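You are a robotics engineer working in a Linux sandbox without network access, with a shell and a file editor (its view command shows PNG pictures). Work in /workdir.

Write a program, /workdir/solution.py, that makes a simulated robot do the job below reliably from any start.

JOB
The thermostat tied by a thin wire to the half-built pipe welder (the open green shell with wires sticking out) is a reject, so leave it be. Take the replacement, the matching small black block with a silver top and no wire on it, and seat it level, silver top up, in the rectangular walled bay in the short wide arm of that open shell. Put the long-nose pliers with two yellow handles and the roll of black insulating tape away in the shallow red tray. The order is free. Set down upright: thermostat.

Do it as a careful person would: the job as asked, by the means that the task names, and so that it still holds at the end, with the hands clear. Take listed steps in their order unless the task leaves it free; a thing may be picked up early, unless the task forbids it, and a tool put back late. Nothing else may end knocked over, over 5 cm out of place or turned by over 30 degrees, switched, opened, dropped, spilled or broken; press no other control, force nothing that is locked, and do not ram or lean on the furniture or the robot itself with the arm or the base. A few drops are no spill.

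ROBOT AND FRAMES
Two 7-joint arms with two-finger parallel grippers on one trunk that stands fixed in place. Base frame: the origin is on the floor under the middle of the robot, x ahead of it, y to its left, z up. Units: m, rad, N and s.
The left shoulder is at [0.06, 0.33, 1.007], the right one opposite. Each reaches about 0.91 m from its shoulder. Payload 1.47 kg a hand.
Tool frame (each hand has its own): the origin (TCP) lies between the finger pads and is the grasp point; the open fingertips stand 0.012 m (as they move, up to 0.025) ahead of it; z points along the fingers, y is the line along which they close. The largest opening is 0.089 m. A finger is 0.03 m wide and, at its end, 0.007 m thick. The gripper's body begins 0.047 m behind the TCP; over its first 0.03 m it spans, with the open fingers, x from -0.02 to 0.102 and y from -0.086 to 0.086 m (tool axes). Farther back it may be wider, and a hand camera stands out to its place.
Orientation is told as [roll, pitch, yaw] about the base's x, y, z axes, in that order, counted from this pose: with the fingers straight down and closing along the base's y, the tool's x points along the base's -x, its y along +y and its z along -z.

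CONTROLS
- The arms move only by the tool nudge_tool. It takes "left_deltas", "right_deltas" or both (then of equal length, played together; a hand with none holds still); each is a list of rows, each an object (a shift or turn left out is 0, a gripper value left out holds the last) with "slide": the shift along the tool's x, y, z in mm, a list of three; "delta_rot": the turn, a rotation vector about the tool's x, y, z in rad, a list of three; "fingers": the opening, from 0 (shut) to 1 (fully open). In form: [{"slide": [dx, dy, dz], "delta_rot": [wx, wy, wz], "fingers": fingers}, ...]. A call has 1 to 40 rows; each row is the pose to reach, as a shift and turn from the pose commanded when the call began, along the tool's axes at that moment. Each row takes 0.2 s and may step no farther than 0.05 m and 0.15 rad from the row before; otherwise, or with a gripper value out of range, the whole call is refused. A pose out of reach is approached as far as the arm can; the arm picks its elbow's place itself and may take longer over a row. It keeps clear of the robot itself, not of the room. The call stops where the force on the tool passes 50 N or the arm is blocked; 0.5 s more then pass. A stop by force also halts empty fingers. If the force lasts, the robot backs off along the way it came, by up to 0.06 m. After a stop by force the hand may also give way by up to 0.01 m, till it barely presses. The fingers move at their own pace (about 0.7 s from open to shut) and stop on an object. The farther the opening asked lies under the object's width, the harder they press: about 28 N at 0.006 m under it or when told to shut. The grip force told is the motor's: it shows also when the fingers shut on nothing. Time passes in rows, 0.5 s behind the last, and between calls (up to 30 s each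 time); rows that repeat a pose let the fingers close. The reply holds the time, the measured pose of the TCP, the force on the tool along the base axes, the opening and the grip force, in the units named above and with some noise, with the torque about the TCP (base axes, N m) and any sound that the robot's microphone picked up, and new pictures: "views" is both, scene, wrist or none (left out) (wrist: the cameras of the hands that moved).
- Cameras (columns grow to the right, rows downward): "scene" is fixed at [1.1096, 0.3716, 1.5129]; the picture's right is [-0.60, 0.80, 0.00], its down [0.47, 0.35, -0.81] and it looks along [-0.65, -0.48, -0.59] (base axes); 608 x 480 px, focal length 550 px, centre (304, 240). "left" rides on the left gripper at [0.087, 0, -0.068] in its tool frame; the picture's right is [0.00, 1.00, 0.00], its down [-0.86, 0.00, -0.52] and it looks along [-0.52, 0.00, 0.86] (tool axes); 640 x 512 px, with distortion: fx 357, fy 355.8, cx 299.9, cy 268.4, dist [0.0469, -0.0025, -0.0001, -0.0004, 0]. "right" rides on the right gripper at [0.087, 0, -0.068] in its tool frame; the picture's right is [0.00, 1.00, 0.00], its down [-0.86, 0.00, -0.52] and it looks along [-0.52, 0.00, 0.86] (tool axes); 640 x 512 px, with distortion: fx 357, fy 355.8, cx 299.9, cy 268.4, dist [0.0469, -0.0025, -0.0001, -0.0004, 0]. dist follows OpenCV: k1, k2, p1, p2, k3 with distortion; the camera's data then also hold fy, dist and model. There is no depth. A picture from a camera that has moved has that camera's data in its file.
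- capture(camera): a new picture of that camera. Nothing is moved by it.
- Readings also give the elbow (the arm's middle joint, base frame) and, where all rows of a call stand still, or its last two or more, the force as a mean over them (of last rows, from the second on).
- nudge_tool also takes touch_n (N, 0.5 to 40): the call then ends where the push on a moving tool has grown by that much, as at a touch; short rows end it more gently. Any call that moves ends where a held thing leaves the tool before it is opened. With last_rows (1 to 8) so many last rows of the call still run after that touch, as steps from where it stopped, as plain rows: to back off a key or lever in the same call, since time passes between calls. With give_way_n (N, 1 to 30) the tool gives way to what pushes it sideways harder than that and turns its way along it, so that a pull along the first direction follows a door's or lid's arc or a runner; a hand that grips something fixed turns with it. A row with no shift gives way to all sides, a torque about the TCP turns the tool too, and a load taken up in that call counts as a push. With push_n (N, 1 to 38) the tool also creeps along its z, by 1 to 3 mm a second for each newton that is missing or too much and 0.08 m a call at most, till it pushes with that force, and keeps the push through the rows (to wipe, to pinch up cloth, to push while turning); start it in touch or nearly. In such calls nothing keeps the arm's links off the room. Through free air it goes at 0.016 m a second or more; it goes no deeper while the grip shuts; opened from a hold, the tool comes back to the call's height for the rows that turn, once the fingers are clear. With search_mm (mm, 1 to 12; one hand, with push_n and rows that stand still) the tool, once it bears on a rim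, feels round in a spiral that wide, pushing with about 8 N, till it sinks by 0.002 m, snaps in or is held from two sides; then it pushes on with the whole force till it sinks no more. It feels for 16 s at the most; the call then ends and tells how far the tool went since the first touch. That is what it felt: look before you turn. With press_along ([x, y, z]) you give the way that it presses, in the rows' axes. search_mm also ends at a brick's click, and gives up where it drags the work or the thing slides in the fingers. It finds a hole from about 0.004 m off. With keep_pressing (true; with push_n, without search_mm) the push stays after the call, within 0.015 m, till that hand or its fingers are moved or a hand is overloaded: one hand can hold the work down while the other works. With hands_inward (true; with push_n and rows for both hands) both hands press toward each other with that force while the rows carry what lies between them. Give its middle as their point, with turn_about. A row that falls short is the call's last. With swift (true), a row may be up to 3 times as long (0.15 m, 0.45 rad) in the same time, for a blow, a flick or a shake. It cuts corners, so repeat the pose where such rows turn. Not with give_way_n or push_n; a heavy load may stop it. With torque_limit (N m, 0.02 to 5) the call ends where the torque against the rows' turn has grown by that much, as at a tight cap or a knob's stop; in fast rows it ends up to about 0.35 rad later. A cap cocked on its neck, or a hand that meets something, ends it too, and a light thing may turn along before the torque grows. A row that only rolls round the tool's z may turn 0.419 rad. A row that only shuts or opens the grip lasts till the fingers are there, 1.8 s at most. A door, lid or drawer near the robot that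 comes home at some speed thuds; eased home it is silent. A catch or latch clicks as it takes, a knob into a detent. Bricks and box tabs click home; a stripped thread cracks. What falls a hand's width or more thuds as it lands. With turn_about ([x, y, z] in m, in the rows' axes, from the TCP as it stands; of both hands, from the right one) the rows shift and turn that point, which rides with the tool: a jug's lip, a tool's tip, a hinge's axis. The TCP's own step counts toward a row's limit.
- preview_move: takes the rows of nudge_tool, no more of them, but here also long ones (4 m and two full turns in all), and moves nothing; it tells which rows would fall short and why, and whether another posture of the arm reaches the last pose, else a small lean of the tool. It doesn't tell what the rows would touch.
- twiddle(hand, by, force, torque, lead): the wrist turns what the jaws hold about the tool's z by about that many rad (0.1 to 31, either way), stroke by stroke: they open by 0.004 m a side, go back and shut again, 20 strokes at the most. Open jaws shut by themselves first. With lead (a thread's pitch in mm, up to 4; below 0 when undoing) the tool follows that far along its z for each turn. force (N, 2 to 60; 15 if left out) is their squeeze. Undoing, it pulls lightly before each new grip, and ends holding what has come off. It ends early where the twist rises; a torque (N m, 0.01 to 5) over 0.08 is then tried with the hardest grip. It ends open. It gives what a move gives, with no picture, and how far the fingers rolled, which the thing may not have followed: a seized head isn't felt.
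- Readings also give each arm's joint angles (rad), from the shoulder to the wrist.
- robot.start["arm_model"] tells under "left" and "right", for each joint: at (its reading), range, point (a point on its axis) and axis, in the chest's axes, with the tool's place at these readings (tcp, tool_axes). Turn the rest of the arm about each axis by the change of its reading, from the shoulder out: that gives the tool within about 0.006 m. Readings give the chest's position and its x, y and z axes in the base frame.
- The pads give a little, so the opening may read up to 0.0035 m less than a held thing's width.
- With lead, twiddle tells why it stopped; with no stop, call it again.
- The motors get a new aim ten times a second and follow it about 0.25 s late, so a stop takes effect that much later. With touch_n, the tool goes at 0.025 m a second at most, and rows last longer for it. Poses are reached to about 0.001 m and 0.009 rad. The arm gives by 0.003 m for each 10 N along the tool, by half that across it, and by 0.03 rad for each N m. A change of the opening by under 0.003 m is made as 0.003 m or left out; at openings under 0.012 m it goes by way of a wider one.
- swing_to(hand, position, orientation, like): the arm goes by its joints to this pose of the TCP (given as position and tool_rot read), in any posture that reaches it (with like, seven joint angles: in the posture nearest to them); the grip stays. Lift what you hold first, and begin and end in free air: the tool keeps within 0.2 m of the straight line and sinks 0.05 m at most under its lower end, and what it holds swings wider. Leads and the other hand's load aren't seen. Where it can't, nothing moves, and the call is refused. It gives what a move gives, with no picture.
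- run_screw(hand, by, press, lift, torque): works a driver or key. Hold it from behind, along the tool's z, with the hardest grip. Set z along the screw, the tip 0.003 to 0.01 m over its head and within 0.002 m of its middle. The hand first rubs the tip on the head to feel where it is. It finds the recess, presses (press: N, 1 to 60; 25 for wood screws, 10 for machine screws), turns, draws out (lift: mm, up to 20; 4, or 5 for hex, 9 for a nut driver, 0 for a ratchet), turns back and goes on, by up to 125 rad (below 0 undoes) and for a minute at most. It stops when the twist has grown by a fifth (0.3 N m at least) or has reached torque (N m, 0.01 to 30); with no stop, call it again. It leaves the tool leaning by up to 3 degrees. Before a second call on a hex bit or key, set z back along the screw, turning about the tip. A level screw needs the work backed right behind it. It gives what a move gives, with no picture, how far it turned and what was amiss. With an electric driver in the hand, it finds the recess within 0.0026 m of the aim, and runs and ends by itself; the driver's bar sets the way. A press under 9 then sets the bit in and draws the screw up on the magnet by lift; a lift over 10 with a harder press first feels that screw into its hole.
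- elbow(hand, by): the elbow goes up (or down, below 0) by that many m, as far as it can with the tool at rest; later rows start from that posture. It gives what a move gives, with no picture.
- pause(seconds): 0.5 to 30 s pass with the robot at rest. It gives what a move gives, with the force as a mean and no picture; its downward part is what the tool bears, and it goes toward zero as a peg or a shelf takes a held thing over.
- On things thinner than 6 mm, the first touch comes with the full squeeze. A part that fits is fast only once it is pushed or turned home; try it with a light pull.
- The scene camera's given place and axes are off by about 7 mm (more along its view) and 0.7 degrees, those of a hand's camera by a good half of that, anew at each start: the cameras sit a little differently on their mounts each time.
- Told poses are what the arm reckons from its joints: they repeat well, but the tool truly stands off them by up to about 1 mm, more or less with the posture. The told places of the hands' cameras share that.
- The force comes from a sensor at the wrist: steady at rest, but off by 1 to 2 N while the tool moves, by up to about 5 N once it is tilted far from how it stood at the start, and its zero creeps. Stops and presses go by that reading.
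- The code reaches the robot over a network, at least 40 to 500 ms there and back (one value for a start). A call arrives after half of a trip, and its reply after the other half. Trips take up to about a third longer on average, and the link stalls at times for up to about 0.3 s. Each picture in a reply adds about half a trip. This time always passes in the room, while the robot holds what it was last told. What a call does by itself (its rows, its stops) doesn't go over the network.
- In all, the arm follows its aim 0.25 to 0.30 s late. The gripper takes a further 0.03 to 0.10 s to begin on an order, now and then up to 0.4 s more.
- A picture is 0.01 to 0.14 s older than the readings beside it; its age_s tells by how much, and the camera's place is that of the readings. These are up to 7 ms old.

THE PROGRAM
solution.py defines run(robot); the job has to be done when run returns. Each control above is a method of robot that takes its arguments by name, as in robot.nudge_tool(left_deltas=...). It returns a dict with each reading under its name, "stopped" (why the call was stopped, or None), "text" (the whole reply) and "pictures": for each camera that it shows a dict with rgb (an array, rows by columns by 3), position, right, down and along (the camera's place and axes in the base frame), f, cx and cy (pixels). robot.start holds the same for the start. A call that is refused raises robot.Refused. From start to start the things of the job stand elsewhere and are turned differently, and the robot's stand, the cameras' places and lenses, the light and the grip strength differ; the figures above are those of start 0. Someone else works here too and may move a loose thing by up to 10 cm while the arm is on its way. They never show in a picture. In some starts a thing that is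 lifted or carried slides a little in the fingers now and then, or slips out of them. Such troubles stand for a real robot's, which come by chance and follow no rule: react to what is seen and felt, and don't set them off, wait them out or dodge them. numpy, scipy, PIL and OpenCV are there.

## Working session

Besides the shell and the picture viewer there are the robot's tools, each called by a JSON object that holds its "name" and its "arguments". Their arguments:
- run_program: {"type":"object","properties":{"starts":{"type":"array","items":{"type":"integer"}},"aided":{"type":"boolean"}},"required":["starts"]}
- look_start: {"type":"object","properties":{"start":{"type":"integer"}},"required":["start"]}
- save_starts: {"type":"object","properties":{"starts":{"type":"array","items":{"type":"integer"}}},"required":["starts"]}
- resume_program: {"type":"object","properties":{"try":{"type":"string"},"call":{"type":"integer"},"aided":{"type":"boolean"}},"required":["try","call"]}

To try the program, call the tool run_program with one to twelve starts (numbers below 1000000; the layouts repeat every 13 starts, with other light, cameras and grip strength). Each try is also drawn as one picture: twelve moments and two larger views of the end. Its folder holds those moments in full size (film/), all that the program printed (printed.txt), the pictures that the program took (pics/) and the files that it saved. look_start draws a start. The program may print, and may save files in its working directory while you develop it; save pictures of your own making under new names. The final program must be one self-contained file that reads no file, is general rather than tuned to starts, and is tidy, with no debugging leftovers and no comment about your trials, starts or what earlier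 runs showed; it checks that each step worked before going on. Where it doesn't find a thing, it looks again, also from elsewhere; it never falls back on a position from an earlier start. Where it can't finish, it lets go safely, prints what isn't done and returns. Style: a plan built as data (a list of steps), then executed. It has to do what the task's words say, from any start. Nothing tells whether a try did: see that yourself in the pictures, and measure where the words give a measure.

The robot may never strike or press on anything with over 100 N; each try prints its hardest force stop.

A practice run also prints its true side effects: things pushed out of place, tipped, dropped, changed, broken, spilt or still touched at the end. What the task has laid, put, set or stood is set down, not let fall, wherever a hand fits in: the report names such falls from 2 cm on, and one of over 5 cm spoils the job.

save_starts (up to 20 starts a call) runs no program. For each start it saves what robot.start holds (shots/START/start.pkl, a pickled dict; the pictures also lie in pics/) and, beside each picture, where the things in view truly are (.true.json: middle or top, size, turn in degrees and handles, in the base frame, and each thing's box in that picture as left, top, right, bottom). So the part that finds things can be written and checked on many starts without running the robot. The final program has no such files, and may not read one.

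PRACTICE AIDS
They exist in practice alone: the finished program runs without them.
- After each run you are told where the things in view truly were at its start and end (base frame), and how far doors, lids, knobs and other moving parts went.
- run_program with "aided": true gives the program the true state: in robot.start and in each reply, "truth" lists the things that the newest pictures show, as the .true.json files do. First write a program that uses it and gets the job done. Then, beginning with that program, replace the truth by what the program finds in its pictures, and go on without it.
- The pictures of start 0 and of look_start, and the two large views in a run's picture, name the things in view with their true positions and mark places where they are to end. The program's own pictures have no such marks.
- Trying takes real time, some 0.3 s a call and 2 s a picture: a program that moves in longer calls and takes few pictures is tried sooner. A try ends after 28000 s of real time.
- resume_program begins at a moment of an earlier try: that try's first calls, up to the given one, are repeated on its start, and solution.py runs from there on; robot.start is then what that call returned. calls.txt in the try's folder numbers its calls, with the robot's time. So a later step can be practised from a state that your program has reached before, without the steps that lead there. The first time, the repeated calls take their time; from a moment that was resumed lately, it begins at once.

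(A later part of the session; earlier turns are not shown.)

```bash
cd /workdir && cat src/20_views.py && cat tools/q4.py && cat tools/tail.py
```

```text
# ---------------------------------------------------------------- pictures

FULL_OPENING = 0.0888
CAMERA_DIP = np.radians(31.2)
CAMERA_ON_TOOL = pose((0.087, 0, -0.068), np.array([
    [0, -np.cos(CAMERA_DIP), -np.sin(CAMERA_DIP)],
    [1, 0, 0],
    [0, -np.sin(CAMERA_DIP), np.cos(CAMERA_DIP)]]))


def fingertip(opening):
    """How far the fingertips stand ahead of the TCP; they ride on swinging links."""
    return np.sqrt(0.055 ** 2 - (opening / 2 - 0.009) ** 2) - 0.030


def sample(image, pixels):
    """A picture's values at a two-dimensional array of pixels."""
    pixels = np.nan_to_num(pixels).clip(-1e4, 1e4).astype(np.float32)
    return cv2.remap(image, pixels[..., 0], pixels[..., 1], cv2.INTER_LINEAR,
                     borderMode=cv2.BORDER_REPLICATE)


def blur(image, sigma):
    return cv2.GaussianBlur(image, (0, 0), sigma)


def ramp(values, zero, one):
    return np.clip((values - zero) / (one - zero), 0, 1)


class View:
    """A hand camera's picture, taken with the tool at `tool`; `mount` is the camera's pose on the tool."""

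    def __init__(self, picture, tool, mount=CAMERA_ON_TOOL, opening=None, bench_rgb=None):
        self.rgb = picture["rgb"].astype(np.float32)
        self.focal = np.array([picture["f"], picture.get("fy", picture["f"])])
        self.centre = np.array([picture["cx"], picture["cy"]])
        self.radial = np.array(picture.get("dist", (0, 0)))[:2]
        self.tool, self.camera = tool, tool @ mount
        self.eye = self.camera[:3, 3]
        self.clear = np.zeros(self.rgb.shape[:2], np.float32)
        self.clear[3:-3, 3:-3] = 1
        if opening is not None:
            self.hide_fingers(opening)
        self.bench_rgb = self.commonest_colour() if bench_rgb is None else bench_rgb
        self.colours = {}

    def commonest_colour(self):
        """The bench's colour: the median of the dull pixels over the work area."""
        points = np.mgrid[0.6:0.95:0.005, -0.45:0.3:0.005, BENCH:BENCH:1j].reshape(3, -1).T
        colours = sample(self.rgb, self.pixels(points)[None])[0] + 8
        dull = self.shows(points) & (colours.max(axis=1) < 1.7 * colours.min(axis=1))
        return np.median(colours[dull] if dull.any() else colours, axis=0)

    def hide_fingers(self, opening):
        tip, half = fingertip(opening), opening / 2
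        for side in (1, -1):
            corners = [(x, side * (half + y), tip + z) for x in (-0.016, 0.016) for y, z in
                       ((0, 0), (0.008, 0), (0.014, -0.008), (0.024, -0.05), (-0.004, -0.06))]
            self.hide(moved(self.tool, corners))

    def hide(self, points):
        """Leave out the part of the picture that lies behind these points."""
        cv2.fillConvexPoly(self.clear, cv2.convexHull(self.pixels(points).astype(np.int32)), 0)

    def pixels(self, points):
        local = (np.asarray(points) - self.eye) @ self.camera[:3, :3]
        ray = local[..., :2] / np.maximum(local[..., 2:], 1e-3)
        square = np.minimum(np.sum(ray * ray, axis=-1, keepdims=True), 4.0)
        return self.centre + self.focal * ray * (1 + square * (self.radial[0] + square * self.radial[1]))

    def shows(self, points):
        return sample(self.clear, self.pixels(points).reshape(1, -1, 2))[0] > 0.99

    def scale(self, point):
        """Pixels per mm at a point."""
        return self.focal[0] * MM / max((point - self.eye) @ self.camera[:3, 2], 0.03)

    def change(self, earlier):
        """The share of the picture that differs from an earlier one from the same place."""
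        difference = blur(self.channel("grey") - earlier.channel("grey"), 1.5)
        return np.mean(np.abs(difference - np.median(difference)) > 8)

    def channel(self, name):
        """A mix of the picture's colours in which one material stands out bright."""
        red, green, blue = cv2.split(self.rgb)
        return {"grey": lambda: (red + green + blue) / 3,
                "steel": lambda: 2 * blue - np.maximum(red, green),
                "green": lambda: green - 0.5 * np.maximum(red, blue),
                "yellow": lambda: np.minimum(red, green) - blue,
                "red": lambda: 200 * (red - green) / (red + green + 30)}[name]()

    def colour(self, name):
        """How much each pixel looks like a material, from 0 to 1; "not ..." gives the rest."""
        if name.startswith("not "):
            return 1 - self.colour(name[4:])
        if name not in self.colours:
            red, green, blue = cv2.split(np.log((blur(self.rgb, 0.7) + 8) / self.bench_rgb))
            rosy, cool, light = red - green, blue - (red + green) / 2, (red + green + blue) / 3
            self.colours[name] = {
                "red": lambda: ramp(rosy, 0.25, 0.45) * ramp(blue - green, -0.4, -0.2),
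                "yellow": lambda: ramp(cool, -0.3, -0.55) * ramp(np.abs(rosy), 0.45, 0.3),
                "green": lambda: ramp(rosy, -0.4, -0.7) * ramp(blue - green, -0.25, -0.45),
                "steel": lambda: ramp(cool, 0.04, 0.11) * ramp(light, -0.6, -0.3) * ramp(np.abs(rosy), 0.4, 0.25),
                "black": lambda: ramp(cool, 0.04, 0.12) * ramp(light, 0.5, 0.25),
                "dark": lambda: ramp(light, -0.6, -1.0),
                "vivid": lambda: ramp(np.abs(rosy), 0.45, 0.75),
                "card": lambda: ramp(light, -0.25, 0.05) * ramp(np.abs(cool + 0.07), 0.2, 0.12),
                "bench": lambda: ramp(np.abs(cool + 0.1), 0.26, 0.18) * ramp(np.abs(light + 0.1), 0.6, 0.4)
                * ramp(np.abs(rosy), 0.35, 0.2)}[name]()
        return self.colours[name]


# ---------------------------------------------------------------- fitting outlines to a picture

RISE, FALL, STEP, RIDGE = range(4)          # what the picture does across a line, going outward


def line(start, end, outward, kind, spacing=1.5):
    """Samples along a straight edge given in mm: rows of point, tangent, outward, kind."""
    start, end = np.array(start, float), np.array(end, float)
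    count = max(2, int(np.linalg.norm(end - start) / spacing) + 1)
    rest = np.r_[unit(end - start), outward, kind]
    return np.c_[np.linspace(start, end, count) * MM, np.tile(rest, (count, 1))]


def circle(x, y, z, radius, kind, count=16):
    angles = np.linspace(0, 2 * np.pi, count, endpoint=False)
    outward = np.c_[np.cos(angles), np.sin(angles), np.zeros(count)]
    return np.c_[(radius * outward + (x, y, z)) * MM, np.cross(UP, outward), outward, np.full(count, kind)]


def project_outline(view, outline, where):
    """Pixels of an outline's samples, with unit tangents and outward normals."""
    points = outline[:, :3]
    pixels = view.pixels(moved(where, points))
    tangent = unit(view.pixels(moved(where, points + 1e-4 * outline[:, 3:6])) - pixels)
    outward = view.pixels(moved(where, points + 1e-4 * outline[:, 6:9])) - pixels
    normal = tangent[:, ::-1] * (1, -1)
    return pixels, tangent, normal * np.sign(np.sum(normal * outward, axis=1, keepdims=True))


def edge_response(image, pixels, tangent, normal, kinds, reach, ridge):
    """How well each sample's kind of edge shows at each offset along its normal."""
    pad = int(round(2 * max(ridge, 1.0)))
    steps = np.arange(-2 * reach - pad, 2 * reach + pad + 1) / 2
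    across = pixels[:, None] + steps[:, None] * normal[:, None]
    profile = sum(sample(image, across + k * tangent[:, None]) for k in (-1.2, 0, 1.2)) / 3
    middle = np.arange(pad, len(steps) - pad)
    rise = profile[:, middle + 2] - profile[:, middle - 2]
    sides = profile[:, middle + pad], profile[:, middle - pad]
    crest = profile[:, middle] - 0.5 * (sides[0] + sides[1]) - 0.15 * np.abs(sides[0] - sides[1])
    response = np.choose(kinds[:, None], [rise, -rise, np.abs(rise), crest])
    return steps[middle], response


def find_edges(image, pixels, tangent, normal, kinds, reach, ridge):
    """Offset (px) of the best edge near each sample, and its strength."""
    steps, response = edge_response(image, pixels, tangent, normal, kinds, reach, ridge)
    best = np.argmax(response * np.exp(-0.5 * (steps / reach) ** 2), axis=1)
    rows, inner = np.arange(len(best)), best.clip(1, len(steps) - 2)
    before, peak, after = (response[rows, inner + k] for k in (-1, 0, 1))
    fraction = np.clip(0.5 * (before - after) / np.minimum(before - 2 * peak + after, -1e-6), -1, 1)
    return steps[inner] + 0.5 * fraction, np.where(best == inner, peak, 0)


def fit_outline(shots, start, prior, spread, reaches, contrast, ridge=2.0, least=0.7):
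    """Move an outline from `start` onto the edges in `shots`: triples of view, image and outline.

    `spread` says how far each of the six coordinates may stray from `prior`. Gives the pose
    and the support: the share of the visible outline that lies on an edge of that contrast.
    No less than the share `least` of the outline counts as visible.
    """
    def misses(x):
        where = nudged(prior, x * spread)
        return np.concatenate([np.sum((view.pixels(moved(where, points)) - targets) * normal, axis=1)
                               for view, points, targets, normal in matches])

    spread = np.array(spread, float)
    change = difference(prior, start) / spread
    for reach in reaches:
        matches, trust, count = [], [], 0
        for view, image, outline in shots:
            pixels, tangent, normal = project_outline(view, outline, nudged(prior, change * spread))
            offsets, strength = find_edges(image, pixels, tangent, normal, outline[:, 9].astype(int), reach, ridge)
            visible = sample(view.clear, pixels[None])[0] > 0.99
            used = visible & (strength > contrast)
            matches.append((view, outline[used, :3], (pixels + offsets[:, None] * normal)[used], normal[used]))
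            trust = np.r_[trust, np.minimum(strength[used] / (3 * contrast), 1)]
            count += max(visible.sum(), least * len(outline))
        for _ in range(5):
            miss = misses(change)
            slope = np.array([(misses(change + 0.01 * axis) - miss) / 0.01 for axis in np.eye(6)])
            weighted = slope * trust / (1 + (miss / max(0.6, reach / 3)) ** 2)
            change = change - np.linalg.solve(weighted @ slope.T + np.eye(6), weighted @ miss + change)
    return nudged(prior, change * spread), np.sum(ramp(misses(change) ** 2, 4, 0.1)) / count


def ranked(shots, poses, contrast, width):
    """The poses, first those at which the outline shows best; `width` is that of its edges."""
    scores = 0
    for view, image, outline in shots:
        inward, middle, outward = (view.pixels(placed(poses, outline[:, :3] + across * outline[:, 6:9]))
                                   for across in (-width, 0, width))
        inner, outer = sample(image, inward), sample(image, outward)
        crest = sample(image, middle) - np.maximum(outer, inner)
        response = np.choose(outline[:, 9].astype(int), [outer - inner, inner - outer, np.abs(outer - inner), crest])
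        scores = scores + np.sum(np.tanh(response / contrast) * sample(view.clear, middle), axis=1)
    return poses[np.argsort(-scores)]


def poses_around(where, spans, step, turns=((0, 0, 0),)):
    """A pose shifted over a grid along its own axes, with each of the turns."""
    ticks = [np.arange(-round(span / step), round(span / step) + 1) * step for span in spans]
    shifts = np.stack(np.meshgrid(*ticks), axis=-1).reshape(-1, 3)
    return nudged(where, np.hstack([np.tile(shifts, (len(turns), 1)), np.repeat(turns, len(shifts), axis=0)]))
from q1 import *
import glob,re,pickle
from multiprocessing import Pool
def pairs(d):
    fs=sorted(glob.glob(d+'/pics/*_right.json')); out=[]
    T=[]
    for f in fs:
        j=json.load(open(f)); T.append(pose(j['position'],np.array([j['right'],j['down'],j['along']]).T)@inverse(CAMERA_ON_TOOL))
    for i in range(len(fs)-1):
        a,b=T[i],T[i+1]; df=difference(a,b)
        if a[2,3]<0.90 and b[2,3]<0.90 and np.linalg.norm(df[3:])<0.06 and apart(a,b)<0.03 and np.linalg.norm(df[:3])>0.004: out.append((fs[i][:-5],fs[i+1][:-5]))
    return fs,out
def raw(path):
    j=json.load(open(path+'.json')); pic=dict(j); pic['rgb']=np.array(Image.open(path+'.png').convert('RGB'))
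    return pic,pose(j['position'],np.array([j['right'],j['down'],j['along']]).T)@inverse(CAMERA_ON_TOOL)
def one(d):
    fs,ps=pairs(d); res=[]
    if not ps: return res
    w=[f for f in fs if '/000_' not in f][0][:-5]
    pic,tool=raw(w); mount,s=camera_mount(pic,0.036)
    if s<0.55: return res
    bench=View(pic,tool,mount,0.036).bench_rgb
    for a,b in ps:
        pa,ta=raw(a); pb,tb=raw(b)
        for kind,op,oh in ((TAPE,0.078,0.061),(PLIERS,0.061,0.032)):
            va=View(pa,ta,mount,op,bench); tip=moved(tb,(0,0,0.02))
            f=[x for x in sightings(va,kind,tip[:2],0.03 if kind is TAPE else 0.09,3,on_bench) if x.quality>0.45]
            if not f: continue
            vb=View(pb,tb,mount,None,bench); st=f[0].pose
            best=ranked([(vb,vb.channel(kind.channel),kind.held)],pose(np.outer(np.arange(0.015,0.075,0.001),UP))@st,15,0.002)[0]
            where,sup=fit_held(vb,kind,best,np.array([0,0,.012]) if kind is TAPE else np.array([-.06,0,.0045]))
            if sup>0.4: res.append((kind.name,a,b,mount,bench,st,where,op,oh))
    return res
if __name__=='__main__':
    ds=[d for d in sorted(glob.glob('runs/0[2-6]*')) if int(d[5:8])>=27]
    with Pool(4) as p: r=sum(p.map(one,ds),[])
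    pickle.dump(r,open('tools/lifts.pkl','wb')); print(len(r),sum(x[0]=='tape' for x in r))


# ======== DEV TAIL
from collections import Counter
import pickle as _pk, time as _tm, traceback as _tb
_LOG = open('log.txt', 'w')
_TRUTH, _REC = {}, []
def log(*a):
    _LOG.write(' '.join(str(x) for x in a) + '\n'); _LOG.flush()
_print = print
def print(*a):
    log('PRINT', *a); _print(*a)
np.set_printoptions(precision=1, suppress=True, linewidth=200)
def _v(M): return np.r_[M[:3, 3] * 1000, np.degrees([tilt(M), heading(M)])]
_NAMES = {THERMOSTAT: 'spare thermostat', SHELL: 'thermostat bay of the half-built welder', PLIERS: 'long-nose pliers', TAPE: 'insulating tape', TRAY: 'thermostat tray'}
def _t(kind):
    t = _TRUTH.get(_NAMES[kind])
    if not t: return ''
    extra = _TRUTH.get('long-nose pliers moving arm', {}).get('pivot') if kind is PLIERS else t.get('foot_top_z')
    return f"TRUE {t.get('centre', t.get('top'))} yaw {t.get('yaw')} tilt {t.get('tilt')} {extra}"
class _Robot:
    def __init__(s, r): s.r, s.start, s.Refused, s.n = r, r.start, r.Refused, 0
    def __getattr__(s, name):
        def call(**k):
            r = getattr(s.r, name)(**k); s.n += 1
            for t in r.get('truth', []): _TRUTH[t['name']] = t
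            side = k.get('camera') or k.get('hand') or ('left' if 'left_deltas' in k else 'right')
            if side == 'scene': side = 'left'
            if name == 'capture':
                log(f'  #{s.n} capture', side, list(r)); return r
            snd = [l for l in r['text'].split('\n') if 'sound' in l.lower() or 'heard' in l.lower()]
            log(f"  #{s.n} {r['time']} {name[:5]} {side[0]} n={len(k.get(side + '_deltas', []))} {r[side + '_position']} w {r[side + '_gripper_width']} {r[side + '_gripper_force']} F {r[side + '_wrist_force']} q {np.round(r[side + '_joint angles'], 1).tolist()} el {r[side + '_elbow'][2]}", 'touch' if 'touch_n' in k else '', 'PIC' if r['pictures'] else '', (r['stopped'] or '')[:110], *snd)
            _REC.append((s.n, {a: b for a, b in r.items() if a not in ('pictures',)}))
            return r
        return call
def _wrap(owner, name, after):
    f = getattr(owner, name) if not isinstance(owner, dict) else owner[name]
    def g(*a, **k):
        t0 = _tm.process_time()
        try: r = f(*a, **k)
        except Trouble as e:
            log('TROUBLE in', name, e); raise
        after(r, _tm.process_time() - t0, *a, **k); return r
    setattr(owner, name, g) if not isinstance(owner, dict) else owner.__setitem__(name, g)
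_wrap(Eyes, 'spot', lambda r, dt, s, view, kind, centre, radius, *a, **k: log(f'    spot {kind.name} r={radius} {dt:.1f}s', *[f'{x.likeness:.2f}*{x.support:.2f} {_v(x.pose)}' for x in r[:3]]))
_wrap(Eyes, 'locate', lambda r, dt, s, kind, *a, **k: log('LOCATED', kind.name, _v(s.known[kind]), _t(kind)))
def _plan(p, dt, s, *a):
    if isinstance(p, Slide): return log('PLAN SLIDE', _v(p.tool), '->', _v(p.shift @ p.tool), f'gap {dt:.1f}s')
    if isinstance(p, Drag): return log('PLAN DRAG', p.kind.name, _v(p.tool), p.shift * 1e3)
    tool = p.start @ p.grasp.tool
    log(f'PLAN {p.kind.name} {p.hand.side} {type(p.goal).__name__} cost {p.cost:.1f} pads {p.grasp.pads * 1e3} open {p.grasp.opening * 1e3:.0f} lean {np.degrees(np.arctan2(tool[2, 0], -tool[2, 2])):.0f}>{np.degrees(np.arctan2((p.place @ p.grasp.tool)[2, 0], -(p.place @ p.grasp.tool)[2, 2])):.0f} tilt {np.degrees(tilt(p.start)):.0f}>{np.degrees(tilt(p.place)):.0f} start {_v(p.start)} place {_v(p.place)} gaps pick {1e3 * p.room.gaps(p.room.solids, tool, gripper_points(p.grasp.opening)):.1f} place {1e3 * p.room.gaps(p.room.solids, p.place @ p.grasp.tool, gripper_points(p.grasp.width + RELEASE)):.1f} body {1e3 * p.room.gaps(p.room.solids, p.place, BODIES[p.kind]):.1f} {dt:.1f}s')
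_wrap(Job, 'choose', _plan)
def _fit(r, dt, view, kind, start, slack=None, **k):
    if slack: log(f'    refit {kind.name} support {r[1]:.2f} moved {difference(start, r[0]) * 1e3}', _t(kind))
_wrap(globals(), 'fit_thing', _fit)
_wrap(globals(), 'fit_held', lambda r, dt, view, kind, e, pads: log(f'    held {kind.name} support {r[1]:.2f} moved {difference(e @ pose(pads), r[0] @ pose(pads)) * 1e3} at {_v(r[0])} {dt:.1f}s', _t(kind)))
_wrap(globals(), 'camera_mount', lambda r, dt, *a: log(f'    mount {r[1]:.2f} {difference(CAMERA_ON_TOOL, r[0]) * 1e3}'))
_wrap(globals(), 'wire_strength', lambda r, dt, *a: log(f'    wire {r:.2f}'))
_wrap(Job, 'set_down', lambda r, dt, p, place, way: log(f'SET DOWN {p.kind.name} off {difference(place, p.hand.tool @ p.held) * 1e3} tips {moved(inverse(place) @ p.hand.tool, gripper_points(p.hand.opening))[:, 2].min() * 1e3:.1f}'))
Job.set_down = staticmethod(Job.set_down)
_wrap(globals(), 'fit_aslant', lambda r, dt, views, kind, level: log(f'    aslant {kind.name} support {r[1]:.2f} at {_v(r[0])} {dt:.1f}s', _t(kind)))
_wrap(globals(), 'fit_tumbled', lambda r, dt, views, kind, *a: log(f'    TUMBLED {kind.name} match {r[1]:.2f} at {_v(r[0])} {dt:.1f}s', _t(kind)))
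_wrap(Job, 'check_place', lambda r, dt, s, p, view: log(f'    PLACE moved {difference(p.place, r) * 1e3}'))
_run = run
def run(robot):
    try: _run(_Robot(robot))
    except Exception:
        log(_tb.format_exc()); raise
    finally: _pk.dump(_REC, open('rec.pkl', 'wb'))
_wrap(View, 'change', lambda r, dt, *a: log(f'    CHANGE {r:.4f}', _t(TRAY)))
```

```bash
cd /workdir && cat src/60_planning.py
```

```text
# ---------------------------------------------------------------- grasps, and the room they need

HOVER = 0.05                                # a grasp or place must be in reach this much higher, too
SMALLEST_GAP, EASY_GAP = 0.001, 0.006
HEADROOM = 0.009                            # between a carried thing and what it passes over
RELEASE = 0.004                             # how much wider than a thing the fingers open to leave it
NEARLY_SHUT = 0.008                         # the opening with which they press on top of a thing


def gripper_points(opening):
    """Points on the fingers, just inside them, on their links and on the gripper's body, in the tool frame."""
    tip, half = fingertip(opening) / MM, opening / 2 / MM
    points = [(x, half + y, tip) for x in (-16, 0, 16) for y in (-3.5, 0, 3.5, 7)]
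    points += [(x, half + y, tip - z) for x, y in ((-16, 0), (-16, 7), (-9, 14), (0, 10.5), (9, 14), (16, 7), (16, 0))
               for z in (9, 22, 36)]
    points += [(x, half + y, tip - z) for x in (-14, 14) for y, z in ((28, 55), (44, 73))]
    points += [(-20, 0, -47), (-20, 45, -47), (102, 20, -47), (-45, 20, -110)]
    return np.vstack([points, np.multiply(points, (1, -1, 1))]) * MM


def tightness(gaps):
    return np.where(gaps < SMALLEST_GAP, np.inf, 8 * ramp(gaps, EASY_GAP, 0) ** 2)


def cheapest(plans):
    return min(filter(None, plans), key=lambda plan: plan.cost, default=None)


def grown(mask, cells):
    return cv2.dilate(mask.astype(np.float32), np.ones((2 * cells + 1,) * 2, np.uint8))


def shrunk(mask, cells):
    return 1 - grown(1 - mask, cells)


@dataclass(eq=False)
class Grasp:
    tool: np.ndarray        # the tool's pose in the thing's frame
    pads: np.ndarray        # the point of the thing between the pads
    width: float            # of the thing there
    squeezed: float         # the opening while it is held
    opening: float          # the opening to come down with
    cost: float
    grounded: bool          # whether the fingertips have to feel for the bench first
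    laid: np.ndarray        # how the thing is let go, relative to the way it will come to lie
    spread: float = 0.0     # how much wider or narrower the thing may be, depending on where the pads meet it

    def fits(self, opening):
        """Whether the fingers have shut on the thing, and on no cord beside it."""
        return -0.004 - self.spread < opening - self.squeezed < 0.0018 + self.spread


def grasp(x, facing, lean, low, middle, width, squeezed, play, cost):
    """A grasp (mm) with the fingers' lowest corner at `low` and the pads centred on (x, 0, middle)."""
    sine, cosine, rise = abs(np.sin(lean)), np.cos(lean), middle - low
    rear = -16 * cosine - rise * sine / cosine
    front = min(-16 * cosine + rise * cosine / max(sine, 1e-6), 16 * cosine - (rise - 32 * sine) * sine / cosine)
    tips = ((x, 0, low + 16 * sine) - np.sign(lean) * (rear + front) / 2 * bearing(facing)) * MM
    rotation = tool_rotation(facing, lean)
    return Grasp(tool=pose(tips - fingertip(squeezed * MM) * rotation[:, 2], rotation),
                 pads=np.array([x, 0, middle]) * MM, width=width * MM, squeezed=squeezed * MM,
                 opening=(width + 2 * play) * MM, cost=cost + 14 * lean ** 2 + 4 / play, grounded=low == 0,
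                 laid=np.eye(4))


def canted(option, roll):
    """The same grasp with the thing let go rolled about its length, for which the arm reaches farther."""
    laid = pose(rotation=turn((roll, 0, 0)))
    tips = moved(laid @ option.tool, gripper_points(option.squeezed))[:, 2].min()
    return replace(option, laid=shifted(laid, -tips * UP), cost=option.cost + 8 + 30 * roll ** 2)


GRASPS = {
    THERMOSTAT: [grasp(0, 0, 0, low, 26, 6, 6, 5, cost) for low, cost in ((20.7, 0), (23, 4))],     # by the stem
    TAPE: [grasp(0, 0, lean, low, (low + 19) / 2, 62, 62, play, cost)
           for lean in np.arange(0, 1.0, 0.11) for low, cost in ((3, 0), (8.5, 0.5)) for play in (3.5, 8)],
    PLIERS: [grasp(x, facing, lean, 0, 4.5, 47, 32, play, cost)
             for x, cost in ((-55, 0), (-62, 0), (-47, 0.5), (-72, 1), (-82, 3)) for facing in (0, np.pi)
             for lean in (-0.12, 0, 0.12, 0.24, 0.36, 0.48, 0.68) for play in (3, 7)
             if (x + 62) * lean * np.cos(facing) >= 0]}     # a raised edge of the pads would ride up the handles' bulge
GRASPS[PLIERS] += [canted(option, roll) for roll in (-0.45, -0.25, 0.25, 0.45)
                   for option in GRASPS[PLIERS] if option.tool[2, 2] > -np.cos(0.3)]
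GRASPS[TRAY] = [replace(option, tool=wall @ option.tool)                                            # by a wall
                for x, facing, lean in product(range(-48, 49, 12), (0, np.pi), np.arange(0, 0.8, 0.15))
                for option in [grasp(x, facing, lean, 18, 24, 3, 3, 6, abs(x) / 40)]
                for wall in (flat_pose(0, 0.0835, 0, 0), flat_pose(0.0635, 0, 0, np.pi / 2))]
PINCHES = {     # point (mm), the axes that the pads must lie along, least and greatest width, depths, cost
    THERMOSTAT: [((0, 0, z), axes, width, width, (4, 10), cost)
                 for z in (13, 17) for axes, width, cost in (((1, 0, 1), 22.8, 0), ((0, 1, 1), 31, 1))]
    + [((0, 0, 26), (0, 0, 1), 6, 6, (5.3,), 2)],
    TAPE: [((0, 0, z), (0, 0, 1), 62, 62, (2, 7), 0) for z in (9.5, 15)],
    PLIERS: [((x, 0, 4.5), (1, 0, 0), 8, 19, (4.5, 9), 0) for x in (-3, 3)]
    + [((x, side * y, 4.5), (1, 0, 0), 10, 13, (4.5, 9), 1.5) for x, y in ((-52, 16), (-70, 18)) for side in (1, -1)]}
PRESSES = [grasp(0, facing, lean, 0, 0.5, NEARLY_SHUT / MM, NEARLY_SHUT / MM, 4, 0)      # fingertips on a thing's top
           for facing in np.arange(0, 2 * np.pi, np.pi / 8) for lean in np.arange(0, 0.7, 0.15)]
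LEANS = np.arange(-0.45, 0.91, 0.15)        # the hand's camera comes down first when it leans backward
SLANTED = 0.5                               # a thing tilted by more than this is first laid on the bench
BODIES = {kind: flat(spaced(edge, 48)) for kind, edge in (
    (THERMOSTAT, rectangle(16.5, 11.3)), (TAPE, arc(31)),
    (PLIERS, PLIERS_SIDE[:-2] + [(62, 7), (62, -7)] + mirrored(PLIERS_SIDE[:-2])[::-1] + PLIERS_SIDE[:1]))}


def resting(where, known):
    """The pose in which a thing would rest there: on the floor of the tray or the bay, or on the bench."""
    for goal in (goal for goal in (Tray, Bay) if goal.kind in known):
        inside = inverse(known[goal.kind]) @ where
        if np.all(np.abs(inside[:2, 3]) < goal.INSIDE):
            return known[goal.kind] @ flat_pose(*inside[:2, 3], goal.FLOOR, heading(inside))
    return on_bench(where)


def square_facings(where, axes):
    """The facings at which level jaws close squarely to the marked axes of a thing."""
    facings = heading(where) + np.radians(np.arange(0, 360, 2))
    skews = np.linalg.norm(np.c_[-np.sin(facings), np.cos(facings)] @ where[:2, :3] * axes, axis=1)
    if skews.max() < 0.3:
        return facings[::15]
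    return facings[(skews <= np.minimum(np.roll(skews, 1), np.roll(skews, -1))) & (skews < 0.6)]


def levelled(kind, option):
    """Set how a pinch lets its thing go: as nearly level as the hand can turn it, the lowest point on the bench."""
    upward = np.cross((1, 0, 0), option.tool[:3, 1]) if kind is PLIERS else UP
    x, _, z = upward @ option.tool[:3, :3]
    needed = wrapped(np.arctan2(x, -z), np.pi if kind is PLIERS else 2 * np.pi)
    lean = np.clip(needed, LEANS[0], LEANS[-1])
    laid = pose(rotation=tool_rotation(0, lean) @ option.tool[:3, :3].T)
    laid = flat_pose(0, 0, 0, -heading(laid)) @ laid
    thing, tips = (moved(laid, points)[:, 2].min() for points in
                   (skin_points(kind), moved(option.tool, gripper_points(option.squeezed))))
    option.laid = shifted(laid, -min(thing, tips) * UP)
    option.cost += 4 * lean ** 2 + 25 * abs(needed - lean) ** 1.5 + 500 * max(thing - tips, 0)
    return option


def pinches(kind, known):
    """Grasps from above on a thing however it lies; they are good only for laying it on the bench."""
    where, options = known[kind], []
    for point, axes, least, width, depths, cost in PINCHES[kind]:
        centre = moved(where, np.multiply(point, MM))
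        if point[1] * where[2, 1] < -5 or point[2] > 20 and tilt(where) > SLANTED:     # under or against the rest
            continue
        floor = resting(pose(centre), known)[2, 3]
        middle = max(centre[2] - floor, 0.004) / MM
        lows = {middle - depth if middle - depth > 2 else 0 for depth in depths}
        for facing, lean, low, play in product(square_facings(where, axes), LEANS, lows, (2.5, 6)):
            option = grasp(0, facing, lean, low, middle, width, (least + width) / 2, play,
                           cost - 10 * lean ** 2 + 6 / (middle - low))
            option.tool = inverse(where) @ flat_pose(*centre[:2], floor, 0) @ option.tool
            option.spread = (width - least) / 2 * MM
            options.append(levelled(kind, option))
    return options


def alike(kind, where):
    """All poses in which the thing lies just as it does at `where`."""
    yaws = np.arange(0, 2 * np.pi - 1e-6, kind.period or np.pi / 12)
    return where[..., None, :, :] @ np.array([flat_pose(0, 0, 0, yaw) for yaw in yaws])


class Surroundings:
    """What a thing on its way has to keep clear of: the other known things, and what pictures show."""

    def __init__(self, known, kind, goal, views, misses):
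        self.grid, self.solids, self.misses = Grid((known[kind] + known[goal])[:3, 3] / 2, 0.4, MM), [], misses
        self.tray = known.get(TRAY, pose())
        own, shell, bare, clutter, welders = (self.grid.blank() for _ in range(5))
        for other, where in known.items():
            for polygon, height in other.solids:
                mask = self.grid.drawn(moved(where, flat(polygon, height / 2)))
                if other is kind:
                    own += mask
                else:
                    self.solids.append(self.layer(mask, moved(where, flat(polygon, height))[:, 2].max()))
                    shell += mask * (other is SHELL)
        for view in views:
            pixels = view.pixels(self.grid.points(BENCH + 0.004))
            clear = sample(view.clear, pixels) > 0.99
            empty = sample(np.maximum(view.colour("bench"), view.colour("red")), pixels) > 0.4
            bare, clutter = np.where(clear, empty, bare), np.where(clear, ~empty, clutter)
            pixels = view.pixels(self.grid.points(BENCH + 0.03))
            welders = np.where(sample(view.clear, pixels) > 0.99, sample(view.colour("green"), pixels), welders)
        own = grown(own, 7) > 0
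        self.solids.append(self.layer(grown(shrunk(welders * (grown(shell, 20) == 0), 8), 9), BENCH + 0.042))
        self.clutter = [self.layer(grown(shrunk(clutter * ~own, 1), 1), BENCH + 0.007)]
        self.not_bare = [self.layer(shrunk(1 - np.maximum(bare, own), 2), BENCH + 0.007)]

    @staticmethod
    def layer(mask, top):
        return cv2.distanceTransform((mask < 0.5).astype(np.uint8), cv2.DIST_L2, 5) * MM, top

    def gaps(self, layers, poses, points):
        """For each pose, how near its points come to those layers."""
        points = placed(poses, points)
        cells = np.round(self.grid.cells(points)).astype(int).clip(0, self.grid.count - 1)
        index = cells[..., 1] * self.grid.count + cells[..., 0]
        return np.min([np.hypot(distance.take(index), np.maximum(points[..., 2] - top, 0)).min(axis=-1)
                       for distance, top in layers], axis=0)

    def cost(self, poses, points):
        loose = self.gaps(self.clutter, poses, points)
        return tightness(self.gaps(self.solids, poses, points)) + ramp(loose, 0.003, 0) + 2 * ramp(loose, 0.009, 0)

    def through_wall(self, tools, points):
        """For each tool pose, whether one finger has points below the tray's rim both inside and outside it."""
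        fingers = placed((inverse(self.tray) @ tools)[:, None], points.reshape(2, -1, 3))
        low, inside = fingers[..., 2] < Tray.RIM, np.all(np.abs(fingers[..., :2]) < Tray.INSIDE, axis=-1)
        return np.any(np.any(low & inside, axis=-1) & np.any(low & ~inside, axis=-1), axis=-1)

    def hand_cost(self, hand, tools, opening):
        """The cost of having the tool at each of these poses."""
        costs, points = hand.strain(pose(HOVER * UP) @ tools), gripper_points(opening)
        costs[tools[..., 2, 3] + np.min(tools[..., 2, :3] @ points.T, axis=-1) < BENCH - 0.003] = np.inf
        fine = np.isfinite(costs)
        costs[fine] += self.cost(tools[fine], points)
        fine = np.isfinite(costs)
        costs[fine] += np.where(self.through_wall(tools[fine], points), np.inf, 0)
        return costs

    def pick_cost(self, hand, tools, option):
        """The same for taking hold, dearer where the fingers have missed before."""
        costs, fingers = option.cost + self.hand_cost(hand, tools, option.opening), [(0, 0.03, 0.02), (0, -0.03, 0.02)]
        for miss in self.misses:
            distances = np.linalg.norm(placed(tools, fingers) - moved(miss, fingers), axis=-1).max(axis=-1)
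            costs += 3 * ramp(distances, 0.012, 0)
        return costs

    def lifts(self, way, points):
        """How far the ends of a way have to be lifted for a thing's points to pass over all that lies along it."""
        lowest = placed(way[[0, -1]], points)[..., 2].min(axis=1)
        for height in BENCH + np.arange(0.02, 0.07, 0.002):
            ends = max(height, *lowest) - lowest
            if self.gaps(self.solids, pose(np.outer(np.linspace(*ends, len(way)), UP)) @ way, points).min() > HEADROOM:
                break
        return ends


@dataclass(eq=False)
class Transfer:
    kind: Kind
    hand: Hand
    grasp: Grasp
    start: np.ndarray       # the thing's pose before
    place: np.ndarray       # and after
    goal: object
    room: Surroundings
    cost: float
    held: np.ndarray = None     # the thing's pose in the tool frame, once it is in the fingers


def best_transfer(hand, room, kind, starts, grasps, goal, known):
    """The cheapest way for a hand to take a thing, which lies at any of `starts`, to the goal; or None."""
    picks, best = [(room.pick_cost(hand, starts @ option.tool, option), option) for option in grasps], None
    picks = sorted((pick for pick in picks if np.isfinite(pick[0].min())), key=lambda pick: pick[0].min())
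    places, place_costs = goal.places(hand, room, kind, known) if picks else ([], [])
    for costs, option in picks if len(places) else []:
        hopeful = costs.min() + place_costs < (best.cost if best else np.inf)
        if hopeful.any():
            ends = alike(kind, places[hopeful])
            totals = costs.min() + place_costs[hopeful, None] + goal.hand_cost(hand, room, ends, option)
            if totals.min() < (best.cost if best else np.inf):
                place = ends.reshape(-1, 4, 4)[totals.argmin()] @ option.laid
                best = Transfer(kind, hand, option, starts[costs.argmin()], place, goal, room, totals.min())
    return best


@dataclass(eq=False)
class Drag:
    kind: Kind
    hand: Hand
    tool: np.ndarray        # with the fingertips on top of the thing
    shift: np.ndarray
    cost: float


def best_drag(hand, room, kind, goal, known):
    """How a hand draws a thing to the goal when there is no room for the fingers beside it; or None."""
    where, points = known[kind], skin_points(kind)
    middle, top = moved(where, points).mean(axis=0), moved(where, points)[:, 2].max()
    tools = pose((*middle[:2], top)) @ np.array([option.tool for option in PRESSES])
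    tool_costs, plans = room.hand_cost(hand, tools, NEARLY_SHUT) + [option.cost for option in PRESSES], []
    for place, cost in zip(*goal.places(hand, room, kind, known)):
        shift = place[:3, 3] - on_bench(where)[:3, 3]
        way = pose(np.outer(np.linspace(0.008 / max(np.linalg.norm(shift), 0.008), 1, 12), shift))
        crossing = np.mean(room.gaps(room.clutter, way @ on_bench(where), BODIES[kind][:, None, None]) == 0)
        costs = cost + 100 * crossing + tool_costs + hand.strain(way[-1] @ tools)
        if room.gaps(room.solids, way @ where, points).min() > 0 and np.isfinite(costs.min()):
            plans.append(Drag(kind, hand, tools[costs.argmin()], shift, costs.min()))
    return cheapest(plans)


@dataclass(eq=False)
class Slide:
    hand: Hand
    tool: np.ndarray        # with a wall of the tray between the fingers
    opening: float
    shift: np.ndarray       # the tray's move on the bench
    cost: float


def best_slide(hand, room, where, home):
    """How a hand takes the tray, which stands at `where`, by a wall and slides it home."""
    yaw = heading(where) + wrapped(heading(home) - heading(where), TRAY.period)
    shift = flat_pose(*home[:2, 3], BENCH, yaw) @ inverse(on_bench(where))
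    plans = []
    for option in GRASPS[TRAY]:
        tools = alike(TRAY, where) @ option.tool
        costs = room.pick_cost(hand, tools, option) + hand.strain(shift @ tools)
        plans += [Slide(hand, tool, option.opening, shift, cost) for tool, cost in zip(tools, costs) if cost < np.inf]
    if not plans:
        raise Trouble("no wall of the tray can be taken hold of")
    return cheapest(plans)


# ---------------------------------------------------------------- where things go

class Goal:
    kind = None             # the thing that receives
    early = 0.008           # a touch no farther up than this counts as having arrived
    feel = 0.012            # how far below the place the hand goes on feeling for it
    leeway = 0.0            # how far the place may be moved to suit the grip

    def hand_cost(self, hand, room, places, option):
        return room.hand_cost(hand, places @ (option.laid @ option.tool), option.width + RELEASE)

    def fitting_grasps(self, hand, room, kind, known):
        """The grasps with which a thing can be put here, each with the cost of doing so."""
        places, costs = self.places(hand, room, kind, known)
        totals = [costs[:, None] + self.hand_cost(hand, room, alike(kind, places), option) for option in GRASPS[kind]]
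        rated = [(option, option.cost + np.min(total, initial=np.inf)) for option, total in zip(GRASPS[kind], totals)]
        return sorted((pair for pair in rated if np.isfinite(pair[1])), key=lambda pair: pair[1])

    def gauge(self, place, known):
        """Where the thing can touch down on its way in, to show how low it hangs; or None."""

    def way_in(self, place, known):
        """The thing's poses on its way down to the place."""
        return [shifted(place, height * known[self.kind][:3, 2]) for height in (0.035, 0.01)]


class Bay(Goal):
    """The thermostat's place in the shell."""
    kind, early, feel = SHELL, 0.0015, 0.004
    FLOOR, INSIDE = 0.002, np.array([0.013, 0.0185])
    SEAT = flat_pose(0, 0, FLOOR, np.pi / 2)

    def places(self, hand, room, kind, known):
        return (known[SHELL] @ self.SEAT)[None], np.zeros(1)

    def gauge(self, place, known):
        """On the bay's wall."""
        return shifted(place, known[SHELL][:3, :3] @ (-18, 0, 6.9) * MM)

    def way_in(self, place, known):
        """Come down beside the wire that crosses the bay, and push it out just above the bay's walls."""
        return [shifted(place, known[SHELL][:3, :3] @ (x, 0, z) * MM)
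                for x, z in ((-18, 36), (-18, 9), (5, 9), (0.5, 9), (0.5, 3))]

    def holds(self, kind, known):
        inside = inverse(known[SHELL] @ self.SEAT) @ known[kind]
        return bool(np.all(np.abs(inside[:3, 3]) < (0.005, 0.0035, 0.004))
                    and tilt(inside) < 0.13 and abs(wrapped(heading(inside), np.pi)) < 0.2)


class Tray(Goal):
    """Places in the tray: the pliers lie corner to corner, the tape beside their jaws."""
    kind, early, feel, leeway = TRAY, 0.012, 0.001, 0.004
    FLOOR, RIM, INSIDE = 0.002, 0.030, np.array([0.063, 0.083])

    def free_places(self, room, kind, known):
        if kind is PLIERS:
            yaws = [quarter + side * angle for quarter in (np.pi / 2, -np.pi / 2) for side in (1, -1)
                    for angle in np.radians(np.arange(25, 38, 2))]
            middle, spans, step = pose((0.024, 0, 0)), (0.018, 0.006, 0), 0.0015
        else:
            yaws, middle, spans, step = [0.0], np.eye(4), (0.028, 0.048, 0), 0.002
        places = poses_around(known[TRAY] @ pose(self.FLOOR * UP), spans, step, np.outer(yaws, UP)) @ middle
        inside = np.abs(placed(inverse(known[TRAY]) @ places, BODIES[kind])[..., :2]) < self.INSIDE
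        places = places[inside.all(axis=(1, 2))]
        costs = room.cost(places, BODIES[kind])
        return places[np.isfinite(costs)], costs[np.isfinite(costs)]

    def crowding(self, hand, room, tapes, known):
        """The cost of laying the pliers down afterwards, with the tape at each of these poses."""
        places, costs = self.free_places(room, PLIERS, known)
        options = [option for option in GRASPS[PLIERS][::2] if np.isfinite(hand.strain(known[PLIERS] @ option.tool))]
        best = np.full(len(tapes), 40.0)
        if options and len(places):
            totals = costs + np.array([option.cost + self.hand_cost(hand, room, places, option) for option in options])
            for place, cost, choice in zip(places, totals.min(axis=0), totals.argmin(axis=0)):
                if np.isfinite(cost):
                    option = options[choice]
                    fingers = moved(option.laid @ option.tool, gripper_points(option.width + RELEASE))
                    taken = moved(place, np.vstack([BODIES[PLIERS], fingers[fingers[:, 2] < 0.022]]))
                    gaps = np.linalg.norm(tapes[:, None, :2, 3] - taken[:, :2], axis=-1).min(axis=1) - 0.032
                    best = np.minimum(best, cost + tightness(gaps))
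        return best

    def places(self, hand, room, kind, known):
        places, costs = self.free_places(room, kind, known)
        if kind is TAPE and PLIERS in known and not self.holds(PLIERS, known):
            costs = costs + self.crowding(hand, room, places, known)
        order = np.argsort(costs)[:300]
        return places[order], costs[order]

    def holds(self, kind, known):
        points = moved(inverse(known[TRAY]) @ known[kind], flat(kind.solids[0][0]))
        return bool(np.all(np.abs(points[:, :2]) < self.INSIDE + 0.003) and points[:, 2].mean() < 0.022)


class Home(Goal):
    """Where the tray was first seen; one that stands on a cord can creep away as it is filled."""
    kind = TRAY

    def __init__(self, first_seen):
        self.first_seen = first_seen

    def holds(self, kind, known):
        where, home = known[kind], self.first_seen[kind]
        return bool(apart(where, home) < 0.04 and abs(wrapped(heading(where) - heading(home), kind.period)) < 0.42)


class Bench(Goal):
    """A free spot nearby at which the hand `taker` gets one of the rated `grasps` on the thing.

    The bench surely extends between the points in `ground`, where things were seen to lie.
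    `turning` says whether the thing can be turned on its way.
    """

    def __init__(self, taker, grasps, ground, turning):
        self.taker, self.grasps, self.turning = taker, grasps[:12], turning
        self.ground = cv2.convexHull(np.float32(ground)[:, :2] / MM)

    def places(self, hand, room, kind, known):
        here, yaws = on_bench(known[kind]), np.unique(np.arange(-4, 4) * kind.period / 8 * self.turning)
        spots = poses_around(here, (0.18, 0.18, 0), 0.009)
        spots = spots[[cv2.pointPolygonTest(self.ground, spot[:2, 3] / MM, True) > -10 for spot in spots]]
        places = spots[:, None] @ np.array([flat_pose(0, 0, 0, yaw) for yaw in yaws])
        costs = (tightness(room.gaps(room.not_bare, places, BODIES[kind]) / 3) + 0.5 * np.abs(yaws)
                 + 20 * np.linalg.norm(places[..., :3, 3] - here[:3, 3], axis=-1))
        places, costs = places[np.isfinite(costs)], costs[np.isfinite(costs)]
        costs += tightness(room.gaps(room.solids, places, BODIES[kind]) / 6)
        reach = np.min([cost + self.taker.strain(pose(HOVER * UP) @ alike(kind, places) @ option.tool)
                        for option, cost in self.grasps], axis=(0, 2))
        order = np.argsort(costs + reach)[:300]
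        taking = np.min([cost + room.hand_cost(self.taker, alike(kind, places[order]) @ option.tool, option.opening)
                         for option, cost in self.grasps], axis=(0, 2))
        return places[order], costs[order] + taking
```

```bash
cd /workdir && ls runs | tail -16; d=$(ls -d runs/061*541*); ls $d; cat $d/printed.txt | head -30; tail -30 $d/calls.txt | cut -c1-260
```

```text
058_start527
059_start527
060_start527
061_start533
061_start534
061_start535
061_start536
061_start537
061_start538
061_start539
061_start540
061_start541
061_start542
061_start543
061_start544
062_start541
calls.txt
film
film.png
pics
printed.txt
solution.py
put the insulating tape in the red tray: the tray is no longer where it was; looking again
put the insulating tape in the red tray: the tray is no longer where it was; looking again
put the insulating tape in the red tray: the right arm did not get there; looking again
put the insulating tape in the red tray: the right arm did not get there
put the long-nose pliers in the red tray: the right arm did not get there
leave the red tray where it stood: the right arm did not get there
put the insulating tape in the red tray: the right arm did not get there
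put the long-nose pliers in the red tray: the right arm did not get there
leave the red tray where it stood: the right arm did not get there
put the insulating tape in the red tray: the right arm did not get there
put the long-nose pliers in the red tray: the right arm did not get there
leave the red tray where it stood: the right arm did not get there
put the insulating tape in the red tray: the right arm did not get there
put the long-nose pliers in the red tray: the right arm did not get there
leave the red tray where it stood: the right arm did not get there
done: seat the spare thermostat in the shell's bay
NOT DONE: put the insulating tape in the red tray
NOT DONE: put the long-nose pliers in the red tray
NOT DONE: leave the red tray where it stood
67 218.5 s nudge_tool
68 220.3 s nudge_tool
69 223.2 s nudge_tool
70 225.4 s nudge_tool
71 226.8 s nudge_tool
72 230.2 s nudge_tool
73 233.2 s nudge_tool
74 236.2 s nudge_tool
75 238.1 s nudge_tool
76 242.8 s nudge_tool
77 245.6 s nudge_tool
78 247.0 s nudge_tool
79 248.3 s nudge_tool
80 251.1 s nudge_tool
81 254.1 s nudge_tool
82 257.2 s nudge_tool
83 259.0 s nudge_tool
84 263.8 s nudge_tool
85 266.5 s nudge_tool
86 267.8 s nudge_tool
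87 269.2 s nudge_tool
88 272.0 s nudge_tool
89 275.1 s nudge_tool
90 278.1 s nudge_tool
91 280.0 s nudge_tool
92 285.0 s nudge_tool
93 287.8 s nudge_tool
94 289.3 s nudge_tool
95 290.6 s nudge_tool
96 293.4 s nudge_tool
```

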